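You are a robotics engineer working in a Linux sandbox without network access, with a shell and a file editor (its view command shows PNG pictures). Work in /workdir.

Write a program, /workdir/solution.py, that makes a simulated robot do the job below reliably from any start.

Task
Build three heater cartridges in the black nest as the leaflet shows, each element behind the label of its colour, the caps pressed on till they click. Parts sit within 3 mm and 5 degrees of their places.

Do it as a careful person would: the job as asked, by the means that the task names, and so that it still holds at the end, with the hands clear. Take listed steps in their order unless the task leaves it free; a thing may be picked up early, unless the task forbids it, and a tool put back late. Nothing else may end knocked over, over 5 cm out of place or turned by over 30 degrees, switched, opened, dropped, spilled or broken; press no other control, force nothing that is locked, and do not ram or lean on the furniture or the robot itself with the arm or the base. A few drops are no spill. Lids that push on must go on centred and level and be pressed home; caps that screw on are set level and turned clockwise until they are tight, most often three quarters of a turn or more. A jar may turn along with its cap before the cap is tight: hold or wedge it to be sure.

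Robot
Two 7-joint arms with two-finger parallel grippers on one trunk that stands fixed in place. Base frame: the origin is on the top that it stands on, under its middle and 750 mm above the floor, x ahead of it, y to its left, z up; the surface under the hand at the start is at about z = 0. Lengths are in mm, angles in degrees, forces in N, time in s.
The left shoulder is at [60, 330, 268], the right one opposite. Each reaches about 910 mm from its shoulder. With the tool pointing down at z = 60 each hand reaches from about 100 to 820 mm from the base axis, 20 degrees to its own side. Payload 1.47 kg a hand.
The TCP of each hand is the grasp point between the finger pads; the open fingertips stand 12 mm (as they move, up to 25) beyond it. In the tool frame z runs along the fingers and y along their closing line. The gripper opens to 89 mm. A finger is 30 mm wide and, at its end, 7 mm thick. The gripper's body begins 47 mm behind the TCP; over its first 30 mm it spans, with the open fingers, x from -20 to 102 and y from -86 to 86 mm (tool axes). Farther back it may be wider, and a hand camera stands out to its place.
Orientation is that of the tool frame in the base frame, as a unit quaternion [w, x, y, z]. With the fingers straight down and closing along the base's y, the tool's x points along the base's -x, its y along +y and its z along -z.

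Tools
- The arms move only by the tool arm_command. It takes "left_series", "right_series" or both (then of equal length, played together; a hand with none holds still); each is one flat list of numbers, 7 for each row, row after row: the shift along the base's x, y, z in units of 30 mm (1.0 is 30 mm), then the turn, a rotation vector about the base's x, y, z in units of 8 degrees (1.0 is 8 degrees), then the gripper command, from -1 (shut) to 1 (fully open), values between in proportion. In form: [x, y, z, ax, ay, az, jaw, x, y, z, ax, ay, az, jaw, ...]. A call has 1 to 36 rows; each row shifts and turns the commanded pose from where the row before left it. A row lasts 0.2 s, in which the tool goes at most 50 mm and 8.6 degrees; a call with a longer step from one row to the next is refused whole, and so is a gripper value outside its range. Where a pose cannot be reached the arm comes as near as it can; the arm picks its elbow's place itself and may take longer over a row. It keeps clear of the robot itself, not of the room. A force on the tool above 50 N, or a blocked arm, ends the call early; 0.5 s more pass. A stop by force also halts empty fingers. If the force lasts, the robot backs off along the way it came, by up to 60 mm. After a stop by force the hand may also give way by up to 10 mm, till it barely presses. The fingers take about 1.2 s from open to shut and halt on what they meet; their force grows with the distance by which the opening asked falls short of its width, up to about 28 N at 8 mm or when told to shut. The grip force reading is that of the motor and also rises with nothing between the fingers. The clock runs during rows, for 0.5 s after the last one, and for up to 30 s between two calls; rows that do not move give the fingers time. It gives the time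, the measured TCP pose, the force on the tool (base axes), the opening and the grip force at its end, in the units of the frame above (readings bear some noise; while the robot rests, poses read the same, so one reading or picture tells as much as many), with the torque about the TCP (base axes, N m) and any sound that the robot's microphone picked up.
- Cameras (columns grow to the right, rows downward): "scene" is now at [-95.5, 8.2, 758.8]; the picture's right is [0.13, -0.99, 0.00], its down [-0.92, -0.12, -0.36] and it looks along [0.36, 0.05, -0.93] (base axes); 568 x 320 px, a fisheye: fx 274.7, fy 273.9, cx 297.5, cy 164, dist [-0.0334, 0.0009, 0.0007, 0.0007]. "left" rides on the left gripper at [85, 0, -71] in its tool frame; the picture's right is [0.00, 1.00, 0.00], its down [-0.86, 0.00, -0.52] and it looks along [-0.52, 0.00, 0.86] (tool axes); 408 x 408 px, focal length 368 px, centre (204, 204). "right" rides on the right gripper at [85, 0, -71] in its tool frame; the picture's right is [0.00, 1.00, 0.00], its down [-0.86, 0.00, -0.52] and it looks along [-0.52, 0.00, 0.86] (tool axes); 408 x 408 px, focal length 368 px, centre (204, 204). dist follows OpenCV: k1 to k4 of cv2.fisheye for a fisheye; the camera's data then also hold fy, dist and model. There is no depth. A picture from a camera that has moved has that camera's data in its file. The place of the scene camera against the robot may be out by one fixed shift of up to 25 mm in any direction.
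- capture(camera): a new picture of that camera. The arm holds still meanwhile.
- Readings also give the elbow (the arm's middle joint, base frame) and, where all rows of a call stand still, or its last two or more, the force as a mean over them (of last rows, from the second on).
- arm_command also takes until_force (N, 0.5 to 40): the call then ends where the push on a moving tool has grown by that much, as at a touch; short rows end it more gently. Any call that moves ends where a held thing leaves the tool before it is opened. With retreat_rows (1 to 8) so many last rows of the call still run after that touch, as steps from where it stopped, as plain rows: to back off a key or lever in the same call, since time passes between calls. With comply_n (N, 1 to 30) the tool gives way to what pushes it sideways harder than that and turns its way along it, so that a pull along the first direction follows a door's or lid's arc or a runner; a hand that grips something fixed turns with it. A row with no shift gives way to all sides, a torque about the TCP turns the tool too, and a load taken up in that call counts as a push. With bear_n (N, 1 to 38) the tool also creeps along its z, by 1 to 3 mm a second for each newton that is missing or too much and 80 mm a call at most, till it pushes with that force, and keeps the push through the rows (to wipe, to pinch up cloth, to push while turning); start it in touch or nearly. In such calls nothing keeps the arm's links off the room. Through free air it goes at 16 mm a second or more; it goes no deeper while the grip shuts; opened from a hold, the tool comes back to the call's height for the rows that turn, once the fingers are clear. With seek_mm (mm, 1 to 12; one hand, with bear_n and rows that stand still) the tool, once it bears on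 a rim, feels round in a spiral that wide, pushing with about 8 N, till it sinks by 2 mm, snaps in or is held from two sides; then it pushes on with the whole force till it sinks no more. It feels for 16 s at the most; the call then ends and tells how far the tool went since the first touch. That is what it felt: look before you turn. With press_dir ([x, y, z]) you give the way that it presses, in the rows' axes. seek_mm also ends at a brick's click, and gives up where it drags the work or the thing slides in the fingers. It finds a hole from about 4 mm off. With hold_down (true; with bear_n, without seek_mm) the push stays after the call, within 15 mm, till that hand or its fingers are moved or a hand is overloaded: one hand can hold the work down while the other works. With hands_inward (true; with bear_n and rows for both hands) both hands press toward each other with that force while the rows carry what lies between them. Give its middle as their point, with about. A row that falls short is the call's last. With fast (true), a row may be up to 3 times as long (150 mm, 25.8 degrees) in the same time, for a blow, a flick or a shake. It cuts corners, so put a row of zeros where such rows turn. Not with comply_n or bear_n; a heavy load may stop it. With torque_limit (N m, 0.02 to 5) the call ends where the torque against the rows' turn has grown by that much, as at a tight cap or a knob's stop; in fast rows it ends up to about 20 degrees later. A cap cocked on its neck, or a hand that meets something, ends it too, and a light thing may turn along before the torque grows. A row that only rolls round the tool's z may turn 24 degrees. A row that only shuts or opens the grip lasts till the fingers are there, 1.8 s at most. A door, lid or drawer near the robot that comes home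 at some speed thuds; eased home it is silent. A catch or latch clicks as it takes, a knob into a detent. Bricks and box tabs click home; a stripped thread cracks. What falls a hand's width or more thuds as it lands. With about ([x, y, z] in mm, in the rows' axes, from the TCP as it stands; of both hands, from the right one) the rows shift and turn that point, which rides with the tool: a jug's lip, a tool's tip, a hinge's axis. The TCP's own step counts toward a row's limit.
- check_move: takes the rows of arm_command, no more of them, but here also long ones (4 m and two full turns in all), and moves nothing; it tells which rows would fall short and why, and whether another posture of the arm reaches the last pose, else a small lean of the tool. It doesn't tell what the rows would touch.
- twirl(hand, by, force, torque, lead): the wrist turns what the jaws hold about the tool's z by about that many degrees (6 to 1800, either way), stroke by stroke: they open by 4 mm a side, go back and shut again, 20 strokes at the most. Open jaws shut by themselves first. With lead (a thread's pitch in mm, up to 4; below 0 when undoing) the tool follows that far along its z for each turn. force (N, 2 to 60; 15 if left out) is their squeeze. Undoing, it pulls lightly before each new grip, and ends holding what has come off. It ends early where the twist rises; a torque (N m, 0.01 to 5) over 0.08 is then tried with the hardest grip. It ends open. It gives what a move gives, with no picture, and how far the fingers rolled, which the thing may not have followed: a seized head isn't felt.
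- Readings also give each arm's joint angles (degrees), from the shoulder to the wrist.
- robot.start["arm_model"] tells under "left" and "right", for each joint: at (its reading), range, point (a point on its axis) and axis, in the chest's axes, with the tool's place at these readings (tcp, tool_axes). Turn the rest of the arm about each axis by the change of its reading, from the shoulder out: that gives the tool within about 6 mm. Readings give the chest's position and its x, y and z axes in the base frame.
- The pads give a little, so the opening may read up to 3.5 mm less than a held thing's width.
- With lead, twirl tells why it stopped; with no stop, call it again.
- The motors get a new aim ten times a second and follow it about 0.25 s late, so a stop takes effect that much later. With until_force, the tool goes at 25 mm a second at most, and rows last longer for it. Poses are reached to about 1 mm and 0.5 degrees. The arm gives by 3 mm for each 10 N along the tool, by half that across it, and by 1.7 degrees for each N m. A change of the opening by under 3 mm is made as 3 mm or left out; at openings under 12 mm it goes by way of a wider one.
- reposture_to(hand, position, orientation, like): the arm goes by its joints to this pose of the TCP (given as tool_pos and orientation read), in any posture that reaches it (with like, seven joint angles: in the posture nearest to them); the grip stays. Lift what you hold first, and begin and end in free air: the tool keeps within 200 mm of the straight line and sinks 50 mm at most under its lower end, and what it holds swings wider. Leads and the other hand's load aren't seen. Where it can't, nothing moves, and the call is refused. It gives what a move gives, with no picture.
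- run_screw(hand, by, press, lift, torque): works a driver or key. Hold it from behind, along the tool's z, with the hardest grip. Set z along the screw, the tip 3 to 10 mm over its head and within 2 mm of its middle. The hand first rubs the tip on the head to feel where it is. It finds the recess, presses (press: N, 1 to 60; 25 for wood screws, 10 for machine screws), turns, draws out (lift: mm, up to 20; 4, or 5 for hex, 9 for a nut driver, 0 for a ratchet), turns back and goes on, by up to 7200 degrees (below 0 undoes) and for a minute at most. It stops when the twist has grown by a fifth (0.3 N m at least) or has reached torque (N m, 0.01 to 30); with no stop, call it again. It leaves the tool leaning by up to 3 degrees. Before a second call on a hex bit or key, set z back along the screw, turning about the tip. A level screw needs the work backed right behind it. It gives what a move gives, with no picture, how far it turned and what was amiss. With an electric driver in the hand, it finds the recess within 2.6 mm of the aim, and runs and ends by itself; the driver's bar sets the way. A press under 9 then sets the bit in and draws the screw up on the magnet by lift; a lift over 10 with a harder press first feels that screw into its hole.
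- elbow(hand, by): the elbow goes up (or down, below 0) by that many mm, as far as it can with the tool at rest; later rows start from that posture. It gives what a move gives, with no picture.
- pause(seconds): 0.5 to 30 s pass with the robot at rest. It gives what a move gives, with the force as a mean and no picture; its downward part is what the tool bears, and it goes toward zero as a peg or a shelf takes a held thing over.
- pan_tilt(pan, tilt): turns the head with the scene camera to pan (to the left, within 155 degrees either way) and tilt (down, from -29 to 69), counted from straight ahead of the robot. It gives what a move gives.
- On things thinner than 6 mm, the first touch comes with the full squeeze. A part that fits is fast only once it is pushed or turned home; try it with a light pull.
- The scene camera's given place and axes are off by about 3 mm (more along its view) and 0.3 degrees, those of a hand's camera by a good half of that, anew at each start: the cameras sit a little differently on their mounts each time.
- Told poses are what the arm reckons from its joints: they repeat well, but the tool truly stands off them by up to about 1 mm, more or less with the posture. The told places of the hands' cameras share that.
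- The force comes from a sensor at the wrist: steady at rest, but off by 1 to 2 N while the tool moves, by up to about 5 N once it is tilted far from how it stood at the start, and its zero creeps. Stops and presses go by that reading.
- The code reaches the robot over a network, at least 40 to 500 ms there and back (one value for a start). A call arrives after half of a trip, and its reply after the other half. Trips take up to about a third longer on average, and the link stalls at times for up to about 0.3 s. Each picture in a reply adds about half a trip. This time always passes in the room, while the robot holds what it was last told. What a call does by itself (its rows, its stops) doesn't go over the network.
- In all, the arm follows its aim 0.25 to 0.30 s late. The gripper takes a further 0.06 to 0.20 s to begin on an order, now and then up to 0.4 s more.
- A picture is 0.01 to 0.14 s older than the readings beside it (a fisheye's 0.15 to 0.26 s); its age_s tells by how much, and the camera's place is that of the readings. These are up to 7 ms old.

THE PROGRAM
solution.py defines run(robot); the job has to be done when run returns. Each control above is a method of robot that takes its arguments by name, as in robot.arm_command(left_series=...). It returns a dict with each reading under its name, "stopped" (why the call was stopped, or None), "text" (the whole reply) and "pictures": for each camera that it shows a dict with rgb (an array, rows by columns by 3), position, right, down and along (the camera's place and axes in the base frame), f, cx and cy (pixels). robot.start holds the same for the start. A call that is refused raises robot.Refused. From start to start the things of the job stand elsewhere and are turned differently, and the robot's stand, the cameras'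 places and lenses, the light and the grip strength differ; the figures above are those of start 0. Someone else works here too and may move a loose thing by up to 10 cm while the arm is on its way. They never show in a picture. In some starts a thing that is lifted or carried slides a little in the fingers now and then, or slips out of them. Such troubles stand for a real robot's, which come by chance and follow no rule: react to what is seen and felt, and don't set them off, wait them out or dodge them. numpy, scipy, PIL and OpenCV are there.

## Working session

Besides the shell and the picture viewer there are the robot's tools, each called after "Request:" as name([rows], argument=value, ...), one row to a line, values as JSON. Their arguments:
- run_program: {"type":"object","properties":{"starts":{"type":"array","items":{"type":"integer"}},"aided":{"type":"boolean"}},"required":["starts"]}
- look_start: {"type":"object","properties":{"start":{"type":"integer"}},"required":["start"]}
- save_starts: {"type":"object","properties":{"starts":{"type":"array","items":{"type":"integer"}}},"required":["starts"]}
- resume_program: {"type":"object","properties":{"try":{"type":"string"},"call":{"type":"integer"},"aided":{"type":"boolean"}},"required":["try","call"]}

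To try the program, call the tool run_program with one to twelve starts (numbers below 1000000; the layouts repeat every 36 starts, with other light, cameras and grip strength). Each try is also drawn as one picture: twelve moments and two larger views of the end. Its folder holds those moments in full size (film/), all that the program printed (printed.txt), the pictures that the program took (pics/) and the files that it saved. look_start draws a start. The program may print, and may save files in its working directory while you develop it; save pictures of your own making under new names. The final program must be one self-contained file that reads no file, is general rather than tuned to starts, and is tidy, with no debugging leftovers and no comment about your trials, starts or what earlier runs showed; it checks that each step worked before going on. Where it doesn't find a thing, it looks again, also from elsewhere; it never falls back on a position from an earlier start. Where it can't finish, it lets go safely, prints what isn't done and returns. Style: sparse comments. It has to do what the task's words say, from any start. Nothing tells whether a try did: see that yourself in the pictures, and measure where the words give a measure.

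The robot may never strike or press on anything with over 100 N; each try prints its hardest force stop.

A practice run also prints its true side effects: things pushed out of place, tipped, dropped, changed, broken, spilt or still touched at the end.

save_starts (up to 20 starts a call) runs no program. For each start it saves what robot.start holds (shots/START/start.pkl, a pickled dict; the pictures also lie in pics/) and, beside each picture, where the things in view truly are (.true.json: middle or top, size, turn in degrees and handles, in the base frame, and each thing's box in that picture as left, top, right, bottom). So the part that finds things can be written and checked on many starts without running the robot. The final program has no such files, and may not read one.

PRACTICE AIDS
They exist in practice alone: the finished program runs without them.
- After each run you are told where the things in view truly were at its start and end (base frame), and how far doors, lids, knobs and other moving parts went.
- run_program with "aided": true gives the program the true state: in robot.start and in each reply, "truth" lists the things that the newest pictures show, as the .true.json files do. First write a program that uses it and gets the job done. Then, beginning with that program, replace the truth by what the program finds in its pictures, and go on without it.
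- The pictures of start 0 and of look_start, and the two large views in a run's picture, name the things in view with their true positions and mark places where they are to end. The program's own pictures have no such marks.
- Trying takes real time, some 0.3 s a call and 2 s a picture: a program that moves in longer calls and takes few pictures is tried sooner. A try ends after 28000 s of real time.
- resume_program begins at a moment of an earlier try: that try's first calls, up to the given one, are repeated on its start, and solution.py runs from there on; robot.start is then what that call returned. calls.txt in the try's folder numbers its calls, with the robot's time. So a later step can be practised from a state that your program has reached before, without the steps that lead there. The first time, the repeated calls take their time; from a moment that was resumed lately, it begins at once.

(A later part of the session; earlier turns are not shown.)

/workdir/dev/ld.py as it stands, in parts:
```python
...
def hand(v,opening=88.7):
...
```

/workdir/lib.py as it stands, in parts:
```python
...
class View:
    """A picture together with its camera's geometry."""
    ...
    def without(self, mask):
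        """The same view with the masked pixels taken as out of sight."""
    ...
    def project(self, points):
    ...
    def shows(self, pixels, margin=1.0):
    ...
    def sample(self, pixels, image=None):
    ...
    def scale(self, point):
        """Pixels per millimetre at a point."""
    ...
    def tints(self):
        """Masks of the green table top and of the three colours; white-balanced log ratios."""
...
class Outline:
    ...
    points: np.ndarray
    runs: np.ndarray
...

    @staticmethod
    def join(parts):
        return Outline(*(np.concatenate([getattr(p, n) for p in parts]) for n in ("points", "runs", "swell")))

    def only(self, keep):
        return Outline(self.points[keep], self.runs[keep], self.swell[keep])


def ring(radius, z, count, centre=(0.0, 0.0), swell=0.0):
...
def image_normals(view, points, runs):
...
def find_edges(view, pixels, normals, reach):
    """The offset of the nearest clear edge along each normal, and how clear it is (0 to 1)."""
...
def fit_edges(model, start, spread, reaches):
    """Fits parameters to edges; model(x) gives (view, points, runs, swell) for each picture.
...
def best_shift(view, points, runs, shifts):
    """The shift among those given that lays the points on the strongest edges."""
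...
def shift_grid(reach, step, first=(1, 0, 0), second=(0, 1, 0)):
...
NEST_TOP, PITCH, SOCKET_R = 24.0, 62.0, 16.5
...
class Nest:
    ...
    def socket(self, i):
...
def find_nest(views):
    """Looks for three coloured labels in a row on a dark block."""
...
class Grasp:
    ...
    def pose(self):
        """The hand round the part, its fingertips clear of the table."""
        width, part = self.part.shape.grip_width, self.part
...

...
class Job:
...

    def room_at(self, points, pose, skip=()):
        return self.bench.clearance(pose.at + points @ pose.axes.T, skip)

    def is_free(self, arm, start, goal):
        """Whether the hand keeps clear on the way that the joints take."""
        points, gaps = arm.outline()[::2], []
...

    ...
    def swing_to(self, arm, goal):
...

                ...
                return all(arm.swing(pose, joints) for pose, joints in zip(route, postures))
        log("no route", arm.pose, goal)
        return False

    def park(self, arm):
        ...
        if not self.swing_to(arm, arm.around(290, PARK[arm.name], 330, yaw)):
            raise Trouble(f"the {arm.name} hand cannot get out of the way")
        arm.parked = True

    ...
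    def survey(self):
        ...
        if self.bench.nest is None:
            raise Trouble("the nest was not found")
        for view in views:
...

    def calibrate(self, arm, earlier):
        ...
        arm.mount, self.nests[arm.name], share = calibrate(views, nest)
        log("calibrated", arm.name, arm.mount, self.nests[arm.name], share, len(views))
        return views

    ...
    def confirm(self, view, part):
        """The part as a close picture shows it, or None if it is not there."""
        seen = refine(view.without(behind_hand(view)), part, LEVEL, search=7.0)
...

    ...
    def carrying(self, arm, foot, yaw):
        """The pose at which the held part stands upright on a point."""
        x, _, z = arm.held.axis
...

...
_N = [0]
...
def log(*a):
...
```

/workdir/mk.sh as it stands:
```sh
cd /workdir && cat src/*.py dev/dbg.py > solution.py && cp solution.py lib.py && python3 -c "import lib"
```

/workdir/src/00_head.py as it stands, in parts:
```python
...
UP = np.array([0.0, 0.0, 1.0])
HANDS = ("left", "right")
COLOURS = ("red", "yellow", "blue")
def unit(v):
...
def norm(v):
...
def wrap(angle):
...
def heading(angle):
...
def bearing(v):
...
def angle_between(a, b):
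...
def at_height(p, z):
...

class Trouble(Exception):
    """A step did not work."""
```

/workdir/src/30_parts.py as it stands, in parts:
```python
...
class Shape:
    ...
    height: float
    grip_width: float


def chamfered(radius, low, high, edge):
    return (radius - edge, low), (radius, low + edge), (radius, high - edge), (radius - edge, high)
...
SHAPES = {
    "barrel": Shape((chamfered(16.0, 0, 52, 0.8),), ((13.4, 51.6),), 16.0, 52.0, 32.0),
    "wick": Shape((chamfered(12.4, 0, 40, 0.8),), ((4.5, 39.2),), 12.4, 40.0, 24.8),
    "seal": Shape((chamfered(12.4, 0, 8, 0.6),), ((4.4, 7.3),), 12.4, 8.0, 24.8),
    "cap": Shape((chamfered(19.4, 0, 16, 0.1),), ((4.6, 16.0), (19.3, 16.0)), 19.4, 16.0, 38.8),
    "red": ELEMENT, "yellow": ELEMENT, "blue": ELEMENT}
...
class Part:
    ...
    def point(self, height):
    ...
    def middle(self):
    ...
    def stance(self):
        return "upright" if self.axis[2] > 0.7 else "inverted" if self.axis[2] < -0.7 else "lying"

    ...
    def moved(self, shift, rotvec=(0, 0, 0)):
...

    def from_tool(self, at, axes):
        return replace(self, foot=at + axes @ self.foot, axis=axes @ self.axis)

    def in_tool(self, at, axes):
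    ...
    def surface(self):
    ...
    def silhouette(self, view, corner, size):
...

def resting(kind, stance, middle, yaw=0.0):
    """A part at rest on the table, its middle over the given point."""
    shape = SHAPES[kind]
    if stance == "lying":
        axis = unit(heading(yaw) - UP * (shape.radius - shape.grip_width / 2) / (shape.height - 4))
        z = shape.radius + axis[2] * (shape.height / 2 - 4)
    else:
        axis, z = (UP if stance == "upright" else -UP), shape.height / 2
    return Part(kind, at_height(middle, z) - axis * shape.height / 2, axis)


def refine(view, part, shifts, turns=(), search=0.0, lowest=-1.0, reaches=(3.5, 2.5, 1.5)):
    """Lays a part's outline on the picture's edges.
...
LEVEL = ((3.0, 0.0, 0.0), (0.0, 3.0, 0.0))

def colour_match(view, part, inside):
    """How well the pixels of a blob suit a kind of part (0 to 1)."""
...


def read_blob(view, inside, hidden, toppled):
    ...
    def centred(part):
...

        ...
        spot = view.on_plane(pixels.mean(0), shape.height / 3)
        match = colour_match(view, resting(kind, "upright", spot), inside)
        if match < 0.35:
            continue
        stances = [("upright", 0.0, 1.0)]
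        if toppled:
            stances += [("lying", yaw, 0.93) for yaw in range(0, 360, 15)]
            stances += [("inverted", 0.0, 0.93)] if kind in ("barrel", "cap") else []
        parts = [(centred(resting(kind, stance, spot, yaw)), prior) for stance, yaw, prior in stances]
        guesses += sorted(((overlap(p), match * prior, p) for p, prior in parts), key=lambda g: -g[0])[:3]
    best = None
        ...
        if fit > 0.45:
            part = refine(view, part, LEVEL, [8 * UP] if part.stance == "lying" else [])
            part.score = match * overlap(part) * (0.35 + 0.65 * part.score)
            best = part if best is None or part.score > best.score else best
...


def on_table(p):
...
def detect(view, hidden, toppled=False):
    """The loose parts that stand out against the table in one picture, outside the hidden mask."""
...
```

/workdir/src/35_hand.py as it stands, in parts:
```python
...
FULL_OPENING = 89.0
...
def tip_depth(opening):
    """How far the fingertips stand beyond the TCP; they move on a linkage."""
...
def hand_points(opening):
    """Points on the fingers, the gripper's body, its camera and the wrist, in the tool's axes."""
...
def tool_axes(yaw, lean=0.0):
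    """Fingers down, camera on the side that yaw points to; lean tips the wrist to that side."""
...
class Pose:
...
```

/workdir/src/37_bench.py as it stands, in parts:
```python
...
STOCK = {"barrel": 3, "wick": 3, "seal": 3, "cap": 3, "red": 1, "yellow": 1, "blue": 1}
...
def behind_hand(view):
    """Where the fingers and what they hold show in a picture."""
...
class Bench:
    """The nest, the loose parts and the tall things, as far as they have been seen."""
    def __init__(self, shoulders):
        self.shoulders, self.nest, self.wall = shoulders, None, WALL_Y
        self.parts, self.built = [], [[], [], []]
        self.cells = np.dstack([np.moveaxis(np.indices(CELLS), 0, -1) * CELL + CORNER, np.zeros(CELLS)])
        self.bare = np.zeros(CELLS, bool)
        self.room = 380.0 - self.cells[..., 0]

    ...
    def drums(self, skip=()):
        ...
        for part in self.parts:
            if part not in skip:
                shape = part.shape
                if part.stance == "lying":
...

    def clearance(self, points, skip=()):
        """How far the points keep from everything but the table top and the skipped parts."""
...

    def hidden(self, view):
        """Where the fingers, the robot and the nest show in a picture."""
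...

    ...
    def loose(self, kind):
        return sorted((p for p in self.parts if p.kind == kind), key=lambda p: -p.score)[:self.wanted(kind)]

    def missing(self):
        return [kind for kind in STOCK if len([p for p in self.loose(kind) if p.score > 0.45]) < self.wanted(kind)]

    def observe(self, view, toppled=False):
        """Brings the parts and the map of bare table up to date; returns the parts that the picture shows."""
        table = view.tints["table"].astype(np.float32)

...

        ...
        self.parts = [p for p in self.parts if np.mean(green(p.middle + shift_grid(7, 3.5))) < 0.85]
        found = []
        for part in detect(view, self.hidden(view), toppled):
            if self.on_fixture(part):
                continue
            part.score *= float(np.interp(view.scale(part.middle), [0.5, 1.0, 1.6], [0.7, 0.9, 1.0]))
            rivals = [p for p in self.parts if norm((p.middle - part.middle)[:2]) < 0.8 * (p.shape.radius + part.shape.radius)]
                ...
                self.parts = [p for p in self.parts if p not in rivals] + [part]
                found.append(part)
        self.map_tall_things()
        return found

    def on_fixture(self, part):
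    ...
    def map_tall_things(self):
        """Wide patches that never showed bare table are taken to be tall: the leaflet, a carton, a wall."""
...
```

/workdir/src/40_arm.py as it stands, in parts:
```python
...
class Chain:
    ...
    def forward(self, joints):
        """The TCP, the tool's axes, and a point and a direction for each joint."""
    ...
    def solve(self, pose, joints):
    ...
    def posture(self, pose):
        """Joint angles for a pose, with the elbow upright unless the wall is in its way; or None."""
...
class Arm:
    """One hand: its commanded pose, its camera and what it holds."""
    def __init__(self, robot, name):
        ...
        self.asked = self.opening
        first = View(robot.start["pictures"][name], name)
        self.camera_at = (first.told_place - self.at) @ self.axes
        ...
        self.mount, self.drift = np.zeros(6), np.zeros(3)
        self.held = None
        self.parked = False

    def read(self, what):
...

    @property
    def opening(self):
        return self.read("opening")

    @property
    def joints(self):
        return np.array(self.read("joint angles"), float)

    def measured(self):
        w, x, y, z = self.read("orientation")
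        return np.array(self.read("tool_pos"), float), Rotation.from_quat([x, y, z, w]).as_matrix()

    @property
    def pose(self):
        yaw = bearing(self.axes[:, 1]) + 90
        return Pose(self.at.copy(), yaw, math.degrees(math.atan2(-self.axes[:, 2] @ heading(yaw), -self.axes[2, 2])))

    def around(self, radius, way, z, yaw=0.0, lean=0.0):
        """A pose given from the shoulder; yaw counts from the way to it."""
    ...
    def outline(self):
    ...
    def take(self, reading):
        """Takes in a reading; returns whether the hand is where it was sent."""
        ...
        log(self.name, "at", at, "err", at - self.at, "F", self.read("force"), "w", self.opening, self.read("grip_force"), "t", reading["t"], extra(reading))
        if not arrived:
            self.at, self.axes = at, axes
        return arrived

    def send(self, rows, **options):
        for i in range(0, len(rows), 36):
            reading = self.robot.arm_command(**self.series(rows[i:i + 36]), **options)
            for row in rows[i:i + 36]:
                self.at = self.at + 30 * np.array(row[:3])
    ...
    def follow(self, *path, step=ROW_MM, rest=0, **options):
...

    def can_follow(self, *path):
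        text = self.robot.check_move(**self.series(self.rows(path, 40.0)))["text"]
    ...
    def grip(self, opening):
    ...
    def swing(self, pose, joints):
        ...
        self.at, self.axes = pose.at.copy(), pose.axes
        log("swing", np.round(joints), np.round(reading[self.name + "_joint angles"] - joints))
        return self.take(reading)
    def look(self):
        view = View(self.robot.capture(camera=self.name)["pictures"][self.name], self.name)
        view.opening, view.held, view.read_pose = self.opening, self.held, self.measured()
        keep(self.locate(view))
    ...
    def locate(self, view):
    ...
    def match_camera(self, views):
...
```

View /workdir/v/a.png

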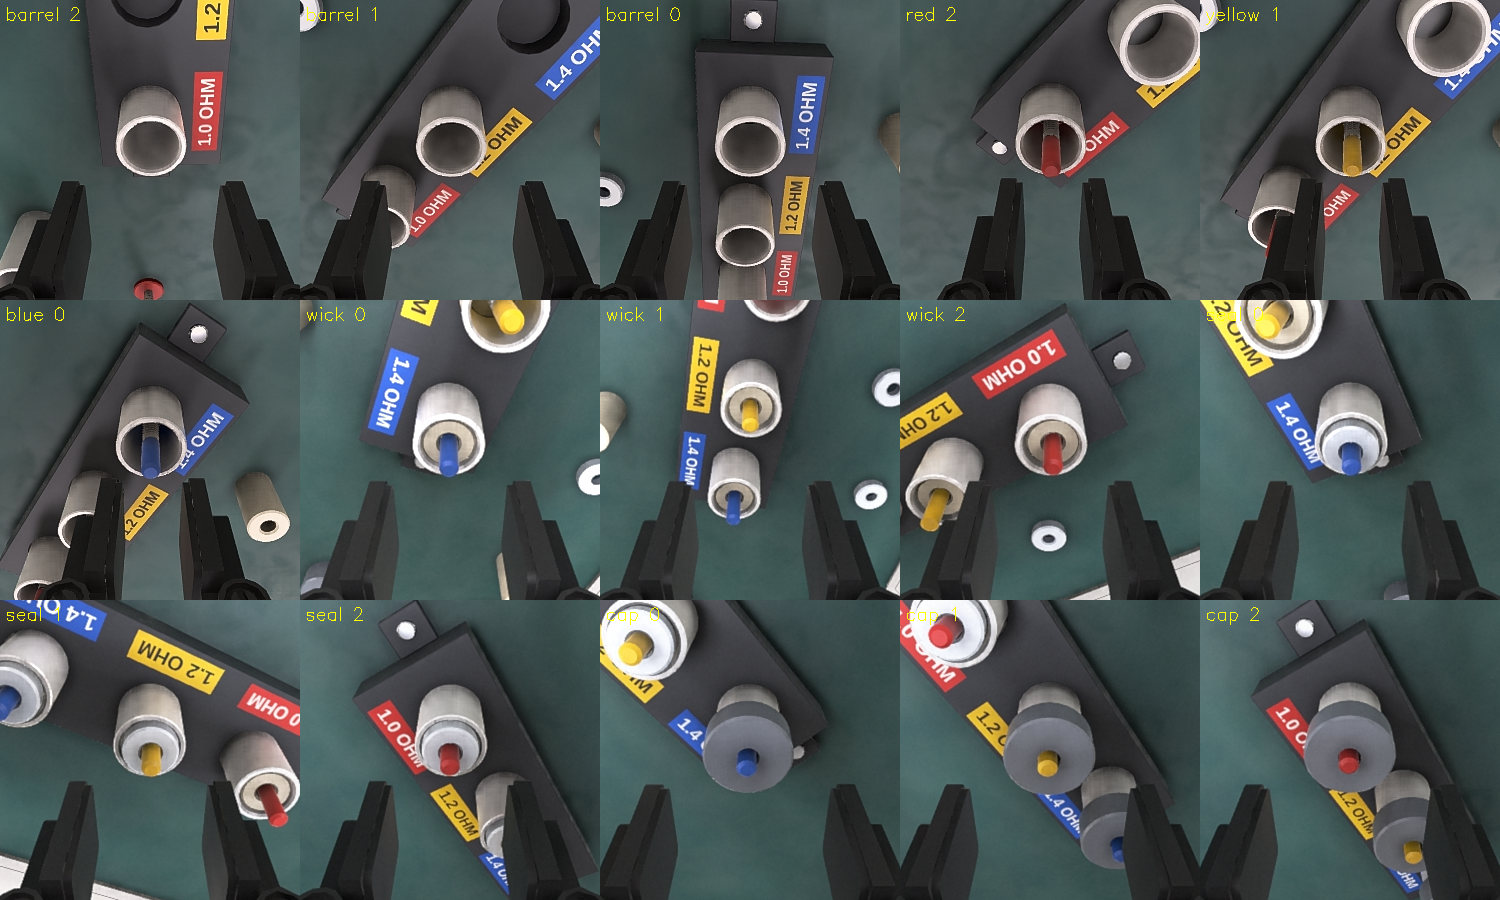

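```bash
cd /workdir && cp -r src dev/src_v1 && python3 - <<'E'
import re
def sub(f,a,b,n=1):
    s=open(f).read(); assert a in s,(f,a); open(f,'w').write(s.replace(a,b,n))
sub('src/00_head.py','''class Trouble(Exception):
    """A step did not work."""
''','''class Trouble(Exception):
    """The job cannot go on."""


class Dropped(Exception):
    """A part has left the fingers."""
''')
# parts
sub('src/30_parts.py','''    grip_width: float

''','''    grip_width: float
    mouth: tuple = ()   # (radius, height) of the opening that tells one end from the other

''')
sub('src/30_parts.py','''((13.4, 51.6),), 16.0, 52.0, 32.0),''','''((13.4, 51.6),), 16.0, 52.0, 32.0, (13.4, 51.6)),''')
sub('src/30_parts.py','''19.4, 16.0, 38.8),''','''19.4, 16.0, 38.8, (16.6, 0.2)),''')
sub('src/30_parts.py','''    def from_tool(self''','''    def flipped(self):
        return replace(self, foot=self.top, axis=-self.axis)

    def from_tool(self''')
sub('src/30_parts.py','''def resting(kind, stance, middle, yaw=0.0):
    """A part at rest on the table, its middle over the given point."""
    shape = SHAPES[kind]
    if stance == "lying":
        axis = unit(heading(yaw) - UP * (shape.radius - shape.grip_width / 2) / (shape.height - 4))
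        z = shape.radius + axis[2] * (shape.height / 2 - 4)
    else:
        axis, z = (UP if stance == "upright" else -UP), shape.height / 2
''','''def resting(kind, middle, yaw=None):
    """A part on the table with its middle over a point: upright, or lying with its top toward yaw."""
    shape = SHAPES[kind]
    axis, z = UP, shape.height / 2
    if yaw is not None:
        axis = unit(heading(yaw) - UP * (shape.radius - shape.grip_width / 2) / (shape.height - 4))
        z = shape.radius + axis[2] * (shape.height / 2 - 4)
''')
sub('src/30_parts.py','''resting(kind, "upright", spot), inside)''','''resting(kind, spot), inside)''')
sub('src/30_parts.py','''        stances = [("upright", 0.0, 1.0)]
        if toppled:
            stances += [("lying", yaw, 0.93) for yaw in range(0, 360, 15)]
            stances += [("inverted", 0.0, 0.93)] if kind in ("barrel", "cap") else []
        parts = [(centred(resting(kind, stance, spot, yaw)), prior) for stance, yaw, prior in stances]
''','''        parts = [(centred(resting(kind, spot)), 1.0)]
        if toppled:
            parts += [(centred(resting(kind, spot, yaw)), 0.93) for yaw in range(0, 360 if kind in COLOURS else 180, 12)]
''')
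sub('src/30_parts.py','''            part = refine(view, part, LEVEL, [8 * UP] if part.stance == "lying" else [])
''','''            part = refine_resting(view, part)
            part = refine_resting(view, right_way_round(view, part)) if toppled else part
''')
sub('src/30_parts.py','''def colour_match(view''','''def refine_resting(view, part, search=0.0):
    return refine(view, part, LEVEL, [8 * UP] if part.stance == "lying" else [], search)


def right_way_round(view, part):
    """Flips a barrel or cap if the end that faces the camera is not the one it was taken for."""
    facing = unit(view.place - part.middle) @ part.axis
    if not part.shape.mouth or abs(facing) < 0.3 or view.scale(part.middle) < 1.3:
        return part
    radius, height = part.shape.mouth
    toward = part if (height > part.shape.height / 2) == (facing > 0) else part.flipped()
    mouth = ring(radius, height, 48)
    pixels, normals = image_normals(view, toward.foot + mouth.points @ toward.axes.T, mouth.runs @ toward.axes.T)
    offsets, clarity = find_edges(view, pixels, normals, 2.0)
    share = np.sum(clarity * (np.abs(offsets) < 1.5)) / max(view.shows(pixels, 3).sum(), 1)
    log("mouth", part.kind, part.stance, round(facing, 2), round(float(share), 2))
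    return toward if share > 0.4 else toward.flipped()


def colour_match(view''')
# bench
sub('src/37_bench.py','''    def observe(self, view, toppled=False):
        """Brings the parts and the map of bare table up to date; returns the parts that the picture shows."""
''','''    def observe(self, view):
        """Brings the parts and the map of bare table up to date."""
''')
sub('src/37_bench.py','''        found = []
        for part in detect(view, self.hidden(view), toppled):
            if self.on_fixture(part):
                continue
''','''        hidden = self.hidden(view)
        self.enter(view, detect(view, hidden, self.upset))
        if self.upset and self.missing():
            for part in self.parts:
                if (part.middle - view.place) @ view.axes[2] > 60:
                    hidden = hidden | ndimage.binary_dilation(part.silhouette(view, 0, hidden.shape), iterations=3)
            self.enter(view, detect(view, hidden, True))
        self.map_tall_things()

    def enter(self, view, parts):
        for part in parts:
            if self.on_fixture(part):
                continue
''')
sub('src/37_bench.py','''                found.append(part)
        self.map_tall_things()
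        return found
''','')
sub('src/37_bench.py','''        self.parts, self.built = [], [[], [], []]
''','''        self.parts, self.built = [], [[], [], []]
        self.upset = False   # whether parts may have fallen over
''')
sub('src/37_bench.py','''        return sorted((p for p in self.parts if p.kind == kind), key=lambda p: -p.score)[:self.wanted(kind)]

    def missing(self):
        return [kind for kind in STOCK if len([p for p in self.loose(kind) if p.score > 0.45]) < self.wanted(kind)]
''','''        sure = [p for p in self.parts if p.kind == kind and p.score > 0.42]
        return sorted(sure, key=lambda p: -p.score)[:self.wanted(kind)]

    def missing(self):
        return [kind for kind in STOCK if len(self.loose(kind)) < self.wanted(kind)]

    def near(self, point, reach):
        return sorted((p for p in self.parts if norm((p.middle - point)[:2]) < reach), key=lambda p: norm(p.middle - point))
''')
# arm
sub('src/40_arm.py','''        self.held = None
        self.parked = False
''','''        self.held = self.held_as_seen = None
        self.parked = self.clicked = False
''')
sub('src/40_arm.py','''    @property
    def pose(self):
        yaw = bearing(self.axes[:, 1]) + 90
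        return Pose(self.at.copy(), yaw, math.degrees(math.atan2(-self.axes[:, 2] @ heading(yaw), -self.axes[2, 2])))
''','''    @property
    def pose(self):
        return Pose.of(self.at, self.axes)

    @property
    def load(self):
        """The held part in the base frame."""
        return self.held.from_tool(*self.measured())

    @property
    def tips_height(self):
        return self.measured()[0][2] - tip_depth(self.opening)

    @property
    def grips(self):
        return self.opening > self.asked + 0.3
''')
sub('src/35_hand.py','''    @property
    def axes(self):
        return tool_axes''','''    @staticmethod
    def of(at, axes):
        yaw = bearing(axes[:, 1]) + 90
        return Pose(np.array(at), yaw, math.degrees(math.atan2(-axes[:, 2] @ heading(yaw), -axes[2, 2])))

    @property
    def axes(self):
        return tool_axes''')
sub('src/40_arm.py','''        if not arrived:
            self.at, self.axes = at, axes
        return arrived
''','''        if not arrived:
            self.at, self.axes = at, axes
        sounds = " ".join(line for line in reading["text"].splitlines() if line.startswith("heard"))
        self.clicked |= "snap" in sounds or "click" in sounds
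        if self.held is not None and not self.grips:
            raise Dropped(self)
        return arrived
''')
sub('src/40_arm.py','''    def can_follow(self''','''    def bear(self, force, **options):
        """Pushes along the fingers with a steady force."""
        self.follow(self.pose, rest=5, bear_n=force, **options)
        self.at = self.measured()[0]

    def can_follow(self''')
sub('src/40_arm.py','''        view = View(self.robot.capture(camera=self.name)["pictures"][self.name], self.name)
''','''        reading = self.robot.capture(camera=self.name)
        log("capture", list(reading)[:30]) if _N[0] == 0 else 0
        view = View(reading["pictures"][self.name], self.name)
''')
E
cat > src/50_job.py <<'E'
# ---------------------------------------------------------------- grasps

GRIP_DEPTH = {"barrel": 22.0, "wick": 12.0, "seal": 6.8, "cap": 12.0, **dict.fromkeys(COLOURS, 14.0)}
SQUEEZE = {"barrel": 8.0, "wick": 7.0, "seal": 6.0, "cap": 8.0, **dict.fromkeys(COLOURS, 8.0)}
HOVER, CARRY = 125.0, 100.0
PARK = {"left": 25.0, "right": -8.0}


@dataclass
class Grasp:
    arm: Arm
    part: Part
    yaw: float
    lean: float
    play: float = 18.0
    cost: float = 0.0

    @property
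    def opening(self):
        return self.part.shape.grip_width + self.play

    @property
    def pose(self):
        """The hand round the part, its fingertips clear of the table."""
        part = self.part
        sin, cos = math.sin(math.radians(self.lean)), math.cos(math.radians(self.lean))
        if part.stance == "lying":
            spot = part.point(min(part.shape.height / 2, 28.0))
            wanted = spot[2] - 9
        else:
            wanted = part.middle[2] + part.shape.height / 2 - GRIP_DEPTH[part.kind]
            spot = part.middle - np.clip(self.lean, -10, 10) * heading(self.yaw) * (wanted < 6)
        tips = at_height(spot, max(wanted, 1.2 + 15 * abs(sin)))
        return Pose(tips + tip_depth(part.shape.grip_width) * (sin * heading(self.yaw) + cos * UP), self.yaw, self.lean)

    def hover(self, back=0.0):
        pose = self.pose
        return pose.moved(-pose.axes[:, 2] * max(HOVER - pose.at[2], 55) - back * heading(self.yaw))

    def room(self, bench):
        """How far the open hand keeps from other things on its way in and out."""
        points, pose = hand_points(self.opening), self.pose
        if (pose.at + points[points[:, 2] < -40] @ pose.axes.T)[:, 2].min() < 5:
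            return -1.0
        return min(bench.room_at(points, p, [self.part]) for p in (pose, self.hover(), pose.moved(50 * UP)))


def grasp_choices(arm, part):
    """For each way round the part, its grasps with the preferred lean first, and what that way costs."""
    offset = part.middle - arm.chain.shoulder
    if part.stance == "lying":
        for side in [part] if part.shape.mouth or part.kind in COLOURS else [part, part.flipped()]:
            way = bearing(side.axis)
            yield [Grasp(arm, side, way, lean) for lean in (33, 29, 25)], 0
            yield [Grasp(arm, side, way + 180, lean) for lean in (-57, -61)], 30
            for yaw in (way, way + 180):
                yield [Grasp(arm, side, yaw, lean) for lean in (0, 10, 20, -15, -30)], 150
    else:
        leans = (30, 26) if part.stance == "inverted" else range(0, 40, 3)
        for turned in range(-165, 166, 15):
            yield [Grasp(arm, part, bearing(offset) + turned, lean) for lean in leans], abs(turned) / 30


def grasps(arms, bench, part, play):
    found = []
    for arm in arms:
        if arm.chain.side * part.middle[1] < -120:
            continue
        offset = (part.middle - arm.chain.shoulder)[:2]
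        for choices, cost in grasp_choices(arm, part):
            for grasp in choices:
                grasp.part, grasp.play = grasp.part, play
                wrist = offset + 272 * math.sin(math.radians(grasp.lean)) * heading(grasp.yaw)[:2]
                if norm(wrist) < 210:
                    continue
                room = grasp.room(bench)
                joints = arm.chain.posture(grasp.pose) if room > 1.5 else None
                if joints is not None:
                    grasp.cost = (cost + 300 / (min(room, 25) + 2) + norm(offset) / 25 + 5 * arm.parked
                                  + abs(joints[6] - arm.joints[6]) / 45
                                  + (grasp.lean + 20) * (part.stance == "upright" and grasp.lean > 0))
                    found.append(grasp)
                    if room > 10:
                        break
    return found


# ---------------------------------------------------------------- moving and looking

class Worker:
    """Gets the hands about and keeps track of what is on the table."""

    def __init__(self, robot):
        self.robot = robot
        self.arms = [Arm(robot, name) for name in HANDS]
        self.bench = Bench([arm.chain.shoulder for arm in self.arms])
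        self.nests = {}

    def is_free(self, arm, start, goal):
        """Whether the hand keeps clear on the way that the joints take."""
        points, gaps = arm.outline()[::2], []
        for joints in np.linspace(start, goal, 3 + int(np.abs(goal - start).max() / 5)):
            at, axes, _, _ = arm.chain.forward(joints)
            placed = at + points @ axes.T
            gaps.append(min(self.bench.clearance(placed), placed[:, 2].min() - 10))
        return min(gaps) >= min(14.0, gaps[0] - 2, gaps[-1] - 2)

    def routes(self, arm, goal):
        """Lists of poses with their joint angles: straight to the goal, then by ever higher ways."""
        def raised(pose, radius, z):
            d = pose.at - arm.chain.shoulder
            return arm.around(max(norm(d[:2]), radius) if z < 300 else radius, np.clip(bearing(d), -100, 100),
                              max(pose.at[2], z), np.clip(wrap(pose.yaw - bearing(d)), -165, 165))

        def with_joints(*poses):
            return [(pose, arm.chain.posture(pose)) for pose in poses]

        yield with_joints(goal)
        for radius, z in ((250, 200), (300, 340)):
            first, last = raised(arm.pose, radius, z), raised(goal, radius, z)
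            yield from (with_joints(last, goal), with_joints(first, goal), with_joints(first, last, goal))
        joints, steps = arm.chain.posture(goal), []
        for share in (0.25, 0.5, 0.75):
            blend = arm.joints + share * (joints - arm.joints)
            pose = Pose(arm.at + share * (goal.at - arm.at) + 20 * UP, Pose.of(*arm.chain.forward(blend)[:2]).yaw)
            steps.append((pose, arm.chain.solve(pose, blend)))
        yield steps + [(goal, joints)]

    def swing_to(self, arm, goal):
        if arm.chain.posture(goal) is None:
            return False
        for route in self.routes(arm, goal):
            postures = [joints for _, joints in route]
            if all(joints is not None for joints in postures) and all(
                    self.is_free(arm, a, b) for a, b in zip([arm.joints] + postures, postures)):
                if all(arm.swing(pose, joints) for pose, joints in route):
                    return True
        log("no route", arm.pose, goal)
        return False

    def travel(self, arm, goal):
        """Brings a hand to a pose in free air, with the other one out of the way."""
        for other in self.arms:
            if other is not arm and not other.parked:
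                self.park(other)
        return self.swing_to(arm, goal)

    def park(self, arm):
        pose = arm.around(290, PARK[arm.name], 330, np.clip(arm.chain.side * arm.joints[6], -90, 90))
        if not self.swing_to(arm, pose):
            arm.rise(330)
            if not self.swing_to(arm, pose):
                raise Trouble(f"the {arm.name} hand cannot get out of the way")
        arm.parked = True

    def look_round(self, radius, way):
        views = []
        for arm in self.arms:
            sense = math.copysign(1, arm.chain.side * arm.joints[6])
            for yaw in (135, 67.5, 0, -67.5, -135):
                if self.swing_to(arm, arm.around(radius, way * arm.chain.side, 330, sense * yaw)):
                    views.append(arm.look())
        return views

    def survey(self):
        views, bench = [], self.bench
        for arm in self.arms:
            arm.asked = FULL_OPENING
            arm.rise(340)
        for radius, way in ((290, -14), (330, -30), (300, 0)):
            views += self.look_round(radius, way)
            bench.nest = find_nest(views + [View(self.robot.start["pictures"]["scene"], "scene")])
            if bench.nest is not None:
                break
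        else:
            raise Trouble("the nest was not found")
        for view in views:
            bench.observe(view)
        for arm in self.arms:
            arm.chain.wall = bench.wall
        log("wall", bench.wall)
        for arm in self.arms[::-1]:
            views += self.calibrate(arm, [view for view in views if view.camera == arm.name])
        bench.parts, bench.nest = [], self.nests["left"]
        for view in views:
            bench.observe(self.arms[HANDS.index(view.camera)].locate(view))
        log("parts", [(p.kind, p.foot[:2].round().tolist(), round(float(p.score), 2)) for p in bench.parts], "MISSING", bench.missing())

    def calibrate(self, arm, earlier):
        nest, views = self.bench.nest, []
        way = bearing(nest.centre - arm.chain.shoulder)
        for shots in (((250, 120), (135, 120), (135, 0), (135, -120)), ((160, 60), (160, 0), (160, -60))):
            sense = math.copysign(1, arm.chain.side * arm.joints[6])
            for z, yaw in shots:
                if self.travel(arm, Pose(at_height(nest.centre, z), way + sense * yaw)):
                    views.append(arm.look())
            if len(views) > 2:
                arm.match_camera(earlier + views)
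                arm.mount, self.nests[arm.name], share = calibrate(views, nest)
                log("calibrated", arm.name, arm.mount, self.nests[arm.name], share, len(views))
                if share > 0.5:
                    return views
        raise Trouble(f"the {arm.name} camera does not show the nest clearly")

    def look_at(self, spot, toward):
        """Takes in a picture of the table round a spot, if it can be from the given side."""
        options = []
        for arm, yaw, aside, z in itertools.product(self.arms, range(0, 360, 30), (60, 120), (230, 320)):
            pose = Pose(at_height(spot + aside * heading(yaw), z), yaw)
            reach = norm((pose.at - arm.chain.shoulder)[:2])
            if 230 < reach < 560 and pose.at[0] > 120 and self.bench.room_at(arm.outline()[::2], pose) > 25:
                options.append((abs(wrap(yaw - toward)) + aside / 2 + z / 2 + reach / 10 + 20 * arm.parked, arm, pose))
        for _, arm, pose in sorted(options, key=lambda o: o[0])[:12]:
            if self.travel(arm, pose):
                self.bench.observe(arm.look())
                log("looked at", spot, [(p.kind, p.stance, p.middle[:2].round().tolist(), round(float(p.score), 2)) for p in self.bench.near(spot, 200)], "MISSING", self.bench.missing())
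                return

    def look_for(self, kinds, near=None):
        """Looks round a spot and then over the whole table till no part of these kinds is missing."""
        spots = [np.array([x, y, 0.0]) for x in (40, 220, 400, 540) for y in (-450, -270, -90, 90, 270, 450)]
        centre = self.bench.nest.centre if near is None else near
        spots.sort(key=lambda spot: norm(spot - centre))
        looks = [(centre, toward) for toward in (0, 120, 240)] + [(spot, 0) for spot in spots]
        for spot, toward in looks + [(spot, 135) for spot in spots]:
            if not set(kinds) & set(self.bench.missing()):
                return
            self.bench.upset = True
            self.look_at(spot, toward)


# ---------------------------------------------------------------- taking and putting down

def tilt(part):
    """The lean at which the hand holds a part upright; the part is given in the tool's axes."""
    return -math.degrees(math.atan2(part.axis[0], -part.axis[2]))


def carrying(arm, foot, yaw):
    """The pose at which the held part stands upright on a point."""
    pose = Pose(np.zeros(3), yaw, tilt(arm.held))
    return pose.moved(foot - pose.axes @ arm.held.foot)


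def in_hand(view, part, search):
    """Where a held part shows, if it can only shift across the fingers' length."""
    x, y, _ = view.tool_axes.T
    seen = refine(view, part.from_tool(view.tool_at, view.tool_axes), [3 * x, 3 * y], search=search)
    return seen.in_tool(view.tool_at, view.tool_axes)


class Handler(Worker):
    """Picks parts up and puts them down."""

    def __init__(self, robot):
        super().__init__(robot)
        self.failed = []

    def best_grasp(self, parts):
        def cost(grasp):
            return grasp.cost + 40 * sum(
                old.arm is grasp.arm and norm(old.part.middle - grasp.part.middle) < 10
                and abs(wrap(old.yaw - grasp.yaw)) < 25 and abs(old.lean - grasp.lean) < 5 for old in self.failed)

        for play in (18.0, 9.0):
            found = [grasp for part in parts for grasp in grasps(self.arms, self.bench, part, play)]
            if found:
                return min(found, key=cost)
        return None

    def confirm(self, view, part):
        """The part as a close picture shows it, or None if it is not there."""
        bench = self.bench
        bench.parts = [p for p in bench.parts if p not in bench.near(part.middle, 8)]
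        bench.observe(view)
        for seen in bench.near(part.middle, 12):
            if seen.kind == part.kind and seen.score > 0.5:
                log("confirm", part.kind, part.foot, seen.foot, seen.stance, round(float(seen.score), 2))
                return seen
        seen = refine_resting(view.without(behind_hand(view)), part, search=7.0)
        inside = np.nonzero(seen.silhouette(view, 0, view.size[::-1]))
        log("confirm by edges", part.kind, part.foot, seen.foot, round(seen.score, 2), len(inside[0]), [(p.kind, round(float(p.score), 2)) for p in bench.near(part.middle, 12)])
        if (len(inside[0]) < 200 or seen.score < 0.45 or np.mean(view.tints["table"][inside]) > 0.25
                or colour_match(view, seen, inside) < 0.7):
            return None
        seen = right_way_round(view, seen) if bench.upset else seen
        bench.parts = [p for p in bench.parts if p not in bench.near(seen.middle, 12)] + [seen]
        return seen

    def pick(self, grasp):
        """Takes a part and lifts it; returns whether that worked."""
        arm, bench = grasp.arm, self.bench
        points = hand_points(grasp.opening)
        for back in (45, 20, 0):
            hover = grasp.hover(back)
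            if arm.chain.posture(hover) is not None and bench.room_at(points, hover) > 12:
                break
        log("pick", grasp.part.kind, grasp.part.stance, grasp.part.foot, arm.name, grasp.yaw, grasp.lean, "cost", grasp.cost, "back", back)
        if not self.travel(arm, hover):
            return False
        part = self.confirm(arm.look(), grasp.part)
        if part is None:
            self.look_for([grasp.part.kind], grasp.part.middle)
            return False
        entry = part
        if not part.shape.mouth and part.kind not in COLOURS and part.axis @ grasp.part.axis < 0:
            part = part.flipped()
        if angle_between(part.axis, grasp.part.axis) > 20:
            return False
        if part.stance == "lying":
            grasp.yaw += wrap(bearing(part.axis) - bearing(grasp.part.axis))
        grasp.part, arm.asked = part, grasp.opening
        if grasp.room(bench) < 1 or not arm.can_follow(grasp.hover(), grasp.pose):
            return False
        arm.follow(grasp.hover(), rest=3)
        if not (arm.follow(grasp.pose, until_force=4.0) and self.close_on(arm, part)):
            arm.follow(grasp.hover())
            bench.upset = True
            bench.parts.remove(entry)
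            self.look_for([part.kind], part.middle)
            return False
        bench.parts.remove(entry)
        arm.follow(arm.pose.moved(10 * UP), arm.pose.moved(CARRY * UP))
        return True

    def close_on(self, arm, part):
        """Shuts the fingers; opens them again unless the part sits between them as planned."""
        opening, width = arm.asked, part.shape.grip_width
        arm.grip(width - SQUEEZE[part.kind])
        if arm.grips and arm.opening < width + 2.5:
            view = arm.look()
            held = part.in_tool(view.tool_at, view.tool_axes)
            held.foot[1] = held.axis[1] = 0.0
            seen = in_hand(view, held, 5.0)
            log("held", held.foot, held.axis, "seen", seen.foot - held.foot, seen.score)
            if abs(seen.foot[0] - held.foot[0]) < 3 and seen.score > 0.3:
                arm.held, arm.held_as_seen = held, seen
                return True
        arm.grip(opening)
        return False

    def has_slid(self, arm, view):
        before = arm.held_as_seen
        now = in_hand(view, before, 2.0)
        log("in hand", now.foot - before.foot, now.score, before.score, "w", arm.opening)
        return abs(now.foot[0] - before.foot[0]) > 1.0 or now.score < 0.6 * before.score

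    def let_go(self, arm):
        width, arm.held = arm.held.shape.grip_width, None
        arm.grip(width + 12)
        if abs(arm.pose.lean) > 10:
            arm.follow(arm.pose.moved(-45 * arm.axes[:, 2]))
        arm.rise(HOVER)

    def places(self, arm):
        """Poses that put the held part on free table, upright if the hand can lean so far; best first."""
        lean = tilt(arm.held)
        if abs(lean) > 100:
            lean = wrap(lean - math.copysign(90, lean))
        if not -66 < lean < 40:
            lean = wrap(lean + 90) if lean < 0 else wrap(lean - 90)
        points = np.concatenate([hand_points(arm.held.shape.grip_width + 18), arm.held.surface()])
        options = []
        for radius, way, turned in itertools.product((245, 280, 320, 370, 420), range(-80, 41, 8), range(-135, 181, 45)):
            spot = arm.around(radius, arm.chain.side * way, 0, turned, lean)
            part = arm.held.from_tool(np.zeros(3), spot.axes)
            pose = spot.moved(-at_height(part.middle, part.surface()[:, 2].min()))
            part = arm.held.from_tool(pose.at, pose.axes)
            room = self.bench.room_at(points[::2], pose)
            if room > 6 and on_table(part.middle):
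                options.append((900 / min(room, 35) + norm(pose.at - arm.at) / 30 + abs(turned) / 60, pose, part))
        for _, pose, part in sorted(options, key=lambda o: o[0]):
            if all(arm.chain.posture(p) is not None for p in (pose, pose.moved(CARRY * UP))) and (
                    grasps([arm], self.bench, part, 18.0)):
                yield pose, part

    def set_aside(self, arm):
        """Puts the held part on a free place, from where it can be taken afresh."""
        for pose, part in itertools.islice(self.places(arm), 6):
            log("aside", pose, part.stance, part.middle)
            if not self.travel(arm, pose.moved(CARRY * UP)):
                continue
            arm.follow(pose.moved(25 * UP), until_force=3.0)
            arm.follow(pose.moved(-6 * UP), step=2.5, until_force=3.0)
            log("set down at", arm.at[2] - pose.at[2])
            if arm.at[2] < pose.at[2] + 20:
                part.score = 0.6
                self.bench.parts.append(part)
                self.let_go(arm)
                return
            arm.rise(pose.at[2] + CARRY)
        raise Trouble(f"there is no free place for the {arm.held.kind}")


# ---------------------------------------------------------------- the job

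STEPS = (("barrel",), COLOURS, ("wick",), ("seal",), ("cap",))
FLOOR, RIM, STEM_TIP = 6.0, 58.0, 76.0
# heights of a part's foot: where it enters, and where the hand can leave it
ENTRY = {"barrel": NEST_TOP, "wick": STEM_TIP, "seal": STEM_TIP, "cap": STEM_TIP, **dict.fromkeys(COLOURS, RIM)}
THREADED = {"wick": 66.0, "seal": 66.0, "cap": 60.5}
DEPTH = {"barrel": FLOOR, "wick": 31.0, "seal": 57.0, "cap": 52.5, **dict.fromkeys(COLOURS, 10.0)}
STACK_HEIGHT = {"barrel": RIM, "wick": RIM, "seal": 62.7, "cap": 66.8, **dict.fromkeys(COLOURS, RIM)}
TRIES = 16


def find_socket(view, centre):
    rim = ring(SOCKET_R, 0.0, 60)
    points = centre + rim.points
    start = best_shift(view, points, rim.runs, shift_grid(3.0, 0.5))
    x, share = fit_edges(lambda v: [(view, points + [v[0], v[1], 0], rim.runs, 0.15 * v[2])],
                         [*start[:2], 0], [9, 9, 3], (2.5, 1.5))
    return centre + [x[0], x[1], 0] if share > 0.5 else centre


def find_barrel(view, centre):
    return refine(view, Part("barrel", at_height(centre, FLOOR), UP), LEVEL, search=3.0, lowest=45.0)


def find_stem(view, centre, colour):
    return refine(view, Part(colour, at_height(centre, FLOOR + 4), UP), LEVEL, search=2.5, lowest=55.0)


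def shows_seated(view, centre, colour, kind):
    """Whether a picture shows a barrel, an element or a wick in its place."""
    view = view.without(behind_hand(view))
    barrel = find_barrel(view, centre)
    stem = find_stem(view, barrel.foot, colour)
    tip = view.project(np.array([stem.point(h) for h in np.linspace(52, 65, 14)]))
    coloured = np.mean(view.sample(tip, view.tints[colour].astype(np.float32)))

    def light(radius, z):
        points = at_height(barrel.foot, z) + ring(radius, 0.0, 36).points
        points = points[np.argsort(np.linalg.norm(points - view.place, axis=1))[:18]]
        return np.median(view.sample(view.project(points), view.tints["light"]))

    filled = light(8.0, 55.0) / light(14.5, RIM)
    log("SEATED?", kind, "barrel", barrel.foot - centre, round(barrel.score, 2), "stem", round(stem.score, 2), round(float(coloured), 2), "filled", round(float(filled), 2))
    if kind == "barrel":
        return barrel.score > 0.45 and norm((barrel.foot - centre)[:2]) < 2.5
    return coloured > 0.6 and (kind != "wick" or filled > 0.65)


class Job(Handler):
    def nest_pose(self, arm, i):
        """A pose over a socket from which the camera sees past the held part."""
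        centre = self.nests[arm.name].socket(i)
        way, body, options = bearing(centre - arm.chain.shoulder), hand_points(50), []
        for turned in range(-150, 151, 15):
            pose = carrying(arm, at_height(centre - 30 * heading(way + turned), CARRY), way + turned)
            room = self.bench.room_at(body[body[:, 2] < -40], carrying(arm, at_height(centre, FLOOR + 20), way + turned))
            options.append((300 / np.clip(room, 0.1, 30) + abs(turned - arm.chain.side * arm.joints[6]) / 45, pose))
        return [pose for _, pose in sorted(options, key=lambda o: o[0])]

    def lower(self, arm, aim, yaw, depth, beyond):
        """Lowers the held part's foot to a depth, feeling for the way where it catches."""
        force = 4.0 if arm.held.kind in ("wick", "seal") else 8.0
        if arm.load.foot[2] > depth + 1.5:
            arm.follow(carrying(arm, at_height(aim, arm.held.from_tool(arm.at, arm.axes).foot[2]), yaw), rest=1)
            arm.follow(carrying(arm, at_height(aim, depth - beyond), yaw), step=2.5, until_force=force)
            log("STOP", arm.held.kind, arm.load.foot - at_height(aim, 0), "tips", arm.tips_height)
        for _ in range(2):
            if arm.load.foot[2] > depth + 2.0:
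                arm.bear(force, seek_mm=3.0)
                log("SEEK", arm.held.kind, arm.load.foot - at_height(aim, 0), "tips", arm.tips_height)
        return arm.load.foot[2] <= depth + 2.0

    def insert(self, arm, i):
        """Brings the held part into its place and lets go; if that fails, it stays in the hand."""
        kind, nest = arm.held.kind, self.nests[arm.name]
        if not any(self.travel(arm, pose) for pose in self.nest_pose(arm, i)[:4]):
            return False
        view, yaw = arm.look(), arm.pose.yaw
        if self.has_slid(arm, view):
            return False
        view = view.without(behind_hand(view))
        if kind == "barrel":
            first = last = find_socket(view, nest.socket(i))
        else:
            barrel = find_barrel(view, nest.socket(i))
            first = last = barrel.foot if barrel.score > 0.4 else nest.socket(i)
            if kind in THREADED:
                stem = find_stem(view, last, nest.colours[i])
                first = stem.foot if stem.score > 0.4 else last
        log("aim", (last - nest.socket(i))[:2], (first - last)[:2])
        arm.clicked = False
        arm.follow(*(carrying(arm, at_height(first, z), yaw) for z in (CARRY - 5, ENTRY[kind] + 8)), step=12)
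        if (kind not in THREADED or self.lower(arm, first, yaw, THREADED[kind], 0.0)) and (
                self.lower(arm, last, yaw, DEPTH[kind], 4.0)):
            self.let_go(arm)
            return True
        arm.rise(arm.at[2] + CARRY - arm.load.foot[2])
        return False

    def touch(self, arm, i):
        """Sets the fingertips on a stack, one on each side of the stem; returns its height."""
        arm.asked = 17.0
        pose = Pose(at_height(self.nests[arm.name].socket(i), HOVER), arm.pose.yaw)
        arm.follow(pose, rest=4)
        arm.follow(replace(pose, at=at_height(pose.at, 72 + tip_depth(17))), until_force=3.0)
        if arm.tips_height < 73.5:
            arm.follow(replace(pose, at=at_height(pose.at, 52 + tip_depth(17))), step=2.0, until_force=3.0)
        log("TOUCH", arm.tips_height)
        return arm.tips_height

    def press_home(self, arm):
        """Presses on a cap that the fingertips touch, harder till it clicks."""
        for force in (25.0, 38.0, 38.0):
            if not arm.clicked:
                arm.bear(force)
                log("PRESS", force, arm.tips_height, arm.read("force"), arm.clicked)
        for force in (42.0, 47.0):
            if not arm.clicked:
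                arm.follow(arm.pose.moved(-0.3 * (force - arm.read("force")[2]) * UP), step=1.0, rest=3)
                log("PRESS", force, arm.tips_height, arm.read("force"), arm.clicked)
        return arm.clicked

    def is_seated(self, arm, i, kind):
        """Checks a part that was left in a socket; seals and caps are pressed down."""
        nest = self.nests[arm.name]
        if kind not in ("seal", "cap") and shows_seated(arm.look(), nest.socket(i), nest.colours[i], kind):
            return True
        if self.touch(arm, i) > STACK_HEIGHT[kind] + 2:
            arm.bear(6.0)
        seated = abs(arm.tips_height - STACK_HEIGHT[kind]) < 2.5
        if seated and kind == "cap":
            seated = self.press_home(arm)
        arm.rise(HOVER)
        if seated and kind not in ("seal", "cap"):
            arm.grip(45.0)
            seated = shows_seated(arm.look(), nest.socket(i), nest.colours[i], kind)
        return seated

    def choose(self, kinds):
        """A grasp for one of the parts that are due, or for a part that is in their way."""
        bench = self.bench
        if not any(bench.loose(kind) for kind in kinds):
            self.look_for(kinds)
        parts = [part for kind in kinds for part in bench.loose(kind)]
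        if not parts:
            raise Trouble("a part was not found: " + ", ".join(k for k in kinds if bench.wanted(k)))
        grasp = self.best_grasp(parts) or self.best_grasp([p for part in parts for p in bench.near(part.middle, 110)])
        if grasp is None:
            raise Trouble(f"the {parts[0].kind} is out of reach")
        return grasp

    def add_part(self, level):
        """One attempt at the next part of a step."""
        bench, grasp = self.bench, self.choose(STEPS[level])
        arm, kind, i = grasp.arm, grasp.part.kind, None
        try:
            if not self.pick(grasp):
                self.failed.append(grasp)
                return
            if kind in STEPS[level] and abs(tilt(arm.held)) < 4 and grasp.part.stance == "upright":
                i = min((i for i in range(3) if len(bench.built[i]) == level and (level != 1 or bench.nest.colours[i] == kind)),
                        key=lambda i: norm(bench.nest.socket(i) - arm.chain.shoulder))
            if i is None or not self.insert(arm, i):
                self.set_aside(arm)
                return
            last_seen = bench.nest.socket(i)
        except Dropped:
            last_seen, arm.held, bench.upset = arm.load.middle, None, True
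            log("DROPPED", kind, last_seen)
            arm.grip(SHAPES[kind].grip_width + 12)
            arm.rise(HOVER)
        if i is not None and norm((last_seen - bench.nest.socket(i))[:2]) < 15 and self.is_seated(arm, i, kind):
            bench.built[i].append(kind)
            log("BUILT", kind, i)
        else:
            self.look_for([kind], last_seen)

    def build(self):
        self.survey()
        if self.bench.missing():
            self.look_for(self.bench.missing())
        for level, kinds in enumerate(STEPS):
            for _ in range(TRIES):
                if any(self.bench.wanted(kind) for kind in kinds):
                    self.add_part(level)
            if any(self.bench.wanted(kind) for kind in kinds):
                raise Trouble("too many attempts failed")

    def clear_hands(self):
        """Puts down what is held, and takes both hands away."""
        for arm in self.arms:
            try:
                if arm.held is not None:
                    self.set_aside(arm)
            except (Trouble, Dropped):
                arm.held = None
                arm.follow(arm.pose.moved(-2 * CARRY * UP), until_force=3.0)
                arm.grip(arm.opening + 15)
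            if not arm.parked:
                arm.rise(HOVER)
                self.park(arm)


def run(robot):
    job = Job(robot)
    for step in (job.build, job.clear_hands):
        try:
            step()
        except (Trouble, robot.Refused) as trouble:
            print("Stopped:", trouble)
            log("TROUBLE", trouble)
    left = [f"{job.bench.wanted(kind)} x {kind}" for kind in STOCK if job.bench.wanted(kind)]
    print("Not done: still to be fitted are " + ", ".join(left) if left else "All three cartridges are built.")
E
python3 - <<'E'
def sub(f,a,b,n=1):
    s=open(f).read(); assert a in s,(f,a); open(f,'w').write(s.replace(a,b,n))
sub('/workdir/src/40_arm.py','''    def bear(self''','''    def rise(self, z):
        if self.at[2] < z:
            self.follow(self.pose.moved((z - self.at[2]) * UP))

    def bear(self''')
sub('/workdir/src/37_bench.py','''    def hidden(self, view):''','''    def room_at(self, points, pose, skip=()):
        return self.clearance(pose.at + points @ pose.axes.T, skip)

    def hidden(self, view):''')
sub('/workdir/src/37_bench.py','''            if part not in skip:
''','''            if all(norm(part.middle - other.middle) > 1 for other in skip):
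''')
sub('/workdir/src/50_job.py','''grasp.part, grasp.play = grasp.part, play''','''grasp.play = play''')
E
sh mk.sh && cat > dev/s28.py <<'E'
from ld import *
import pickle,time
from dataclasses import replace
class R: pass
for s in range(36):
    r=R(); r.start=pickle.load(open(f'/workdir/shots/{s}/start.pkl','rb'))
    j=lib.Job(r); out=[]
    for a in j.arms:
        p=replace(a.pose,at=lib.at_height(a.at,max(340,a.at[2]))); q0=a.chain.solve(p,a.joints)
        a.at=p.at; a.reading=dict(a.reading); a.reading[a.name+'_joint angles']=q0
        sense=np.sign(a.chain.side*a.joints[6])
        g=a.around(290,-14*a.chain.side,330,sense*135)
        for k,route in enumerate(j.routes(a,g)):
            P=[q for _,q in route]
            if all(q is not None for q in P) and all(j.is_free(a,x,y) for x,y in zip([a.joints]+P,P)): out.append(k); break
        else: out.append(None)
    print(s,out,end='; ')
E
cd dev && python3 s28.py
```

```text
0 [0, 0]; 1 [0, 0]; 2 [0, 0]; 3 [0, 0]; 4 [0, 0]; 5 [0, 0]; 6 [0, 0]; 7 [0, 0]; 8 [0, 0]; 9 [0, 0]; 10 [0, 0]; 11 [0, 0]; 12 [None, 0]; 13 [0, 0]; 14 [0, 0]; 15 [0, 0]; 16 [0, 0]; 17 [0, 0]; 18 [0, 0]; 19 [0, 0]; 20 [0, 0]; 21 [0, 0]; 22 [0, 0]; 23 [0, 0]; 24 [0, 0]; 25 [0, 0]; 26 [0, 0]; 27 [0, 0]; 28 [0, None]; 29 [0, 0]; 30 [0, 0]; 31 [0, 0]; 32 [0, 0]; 33 [0, 0]; 34 [0, 0]; 35 [0, 0]; 
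```

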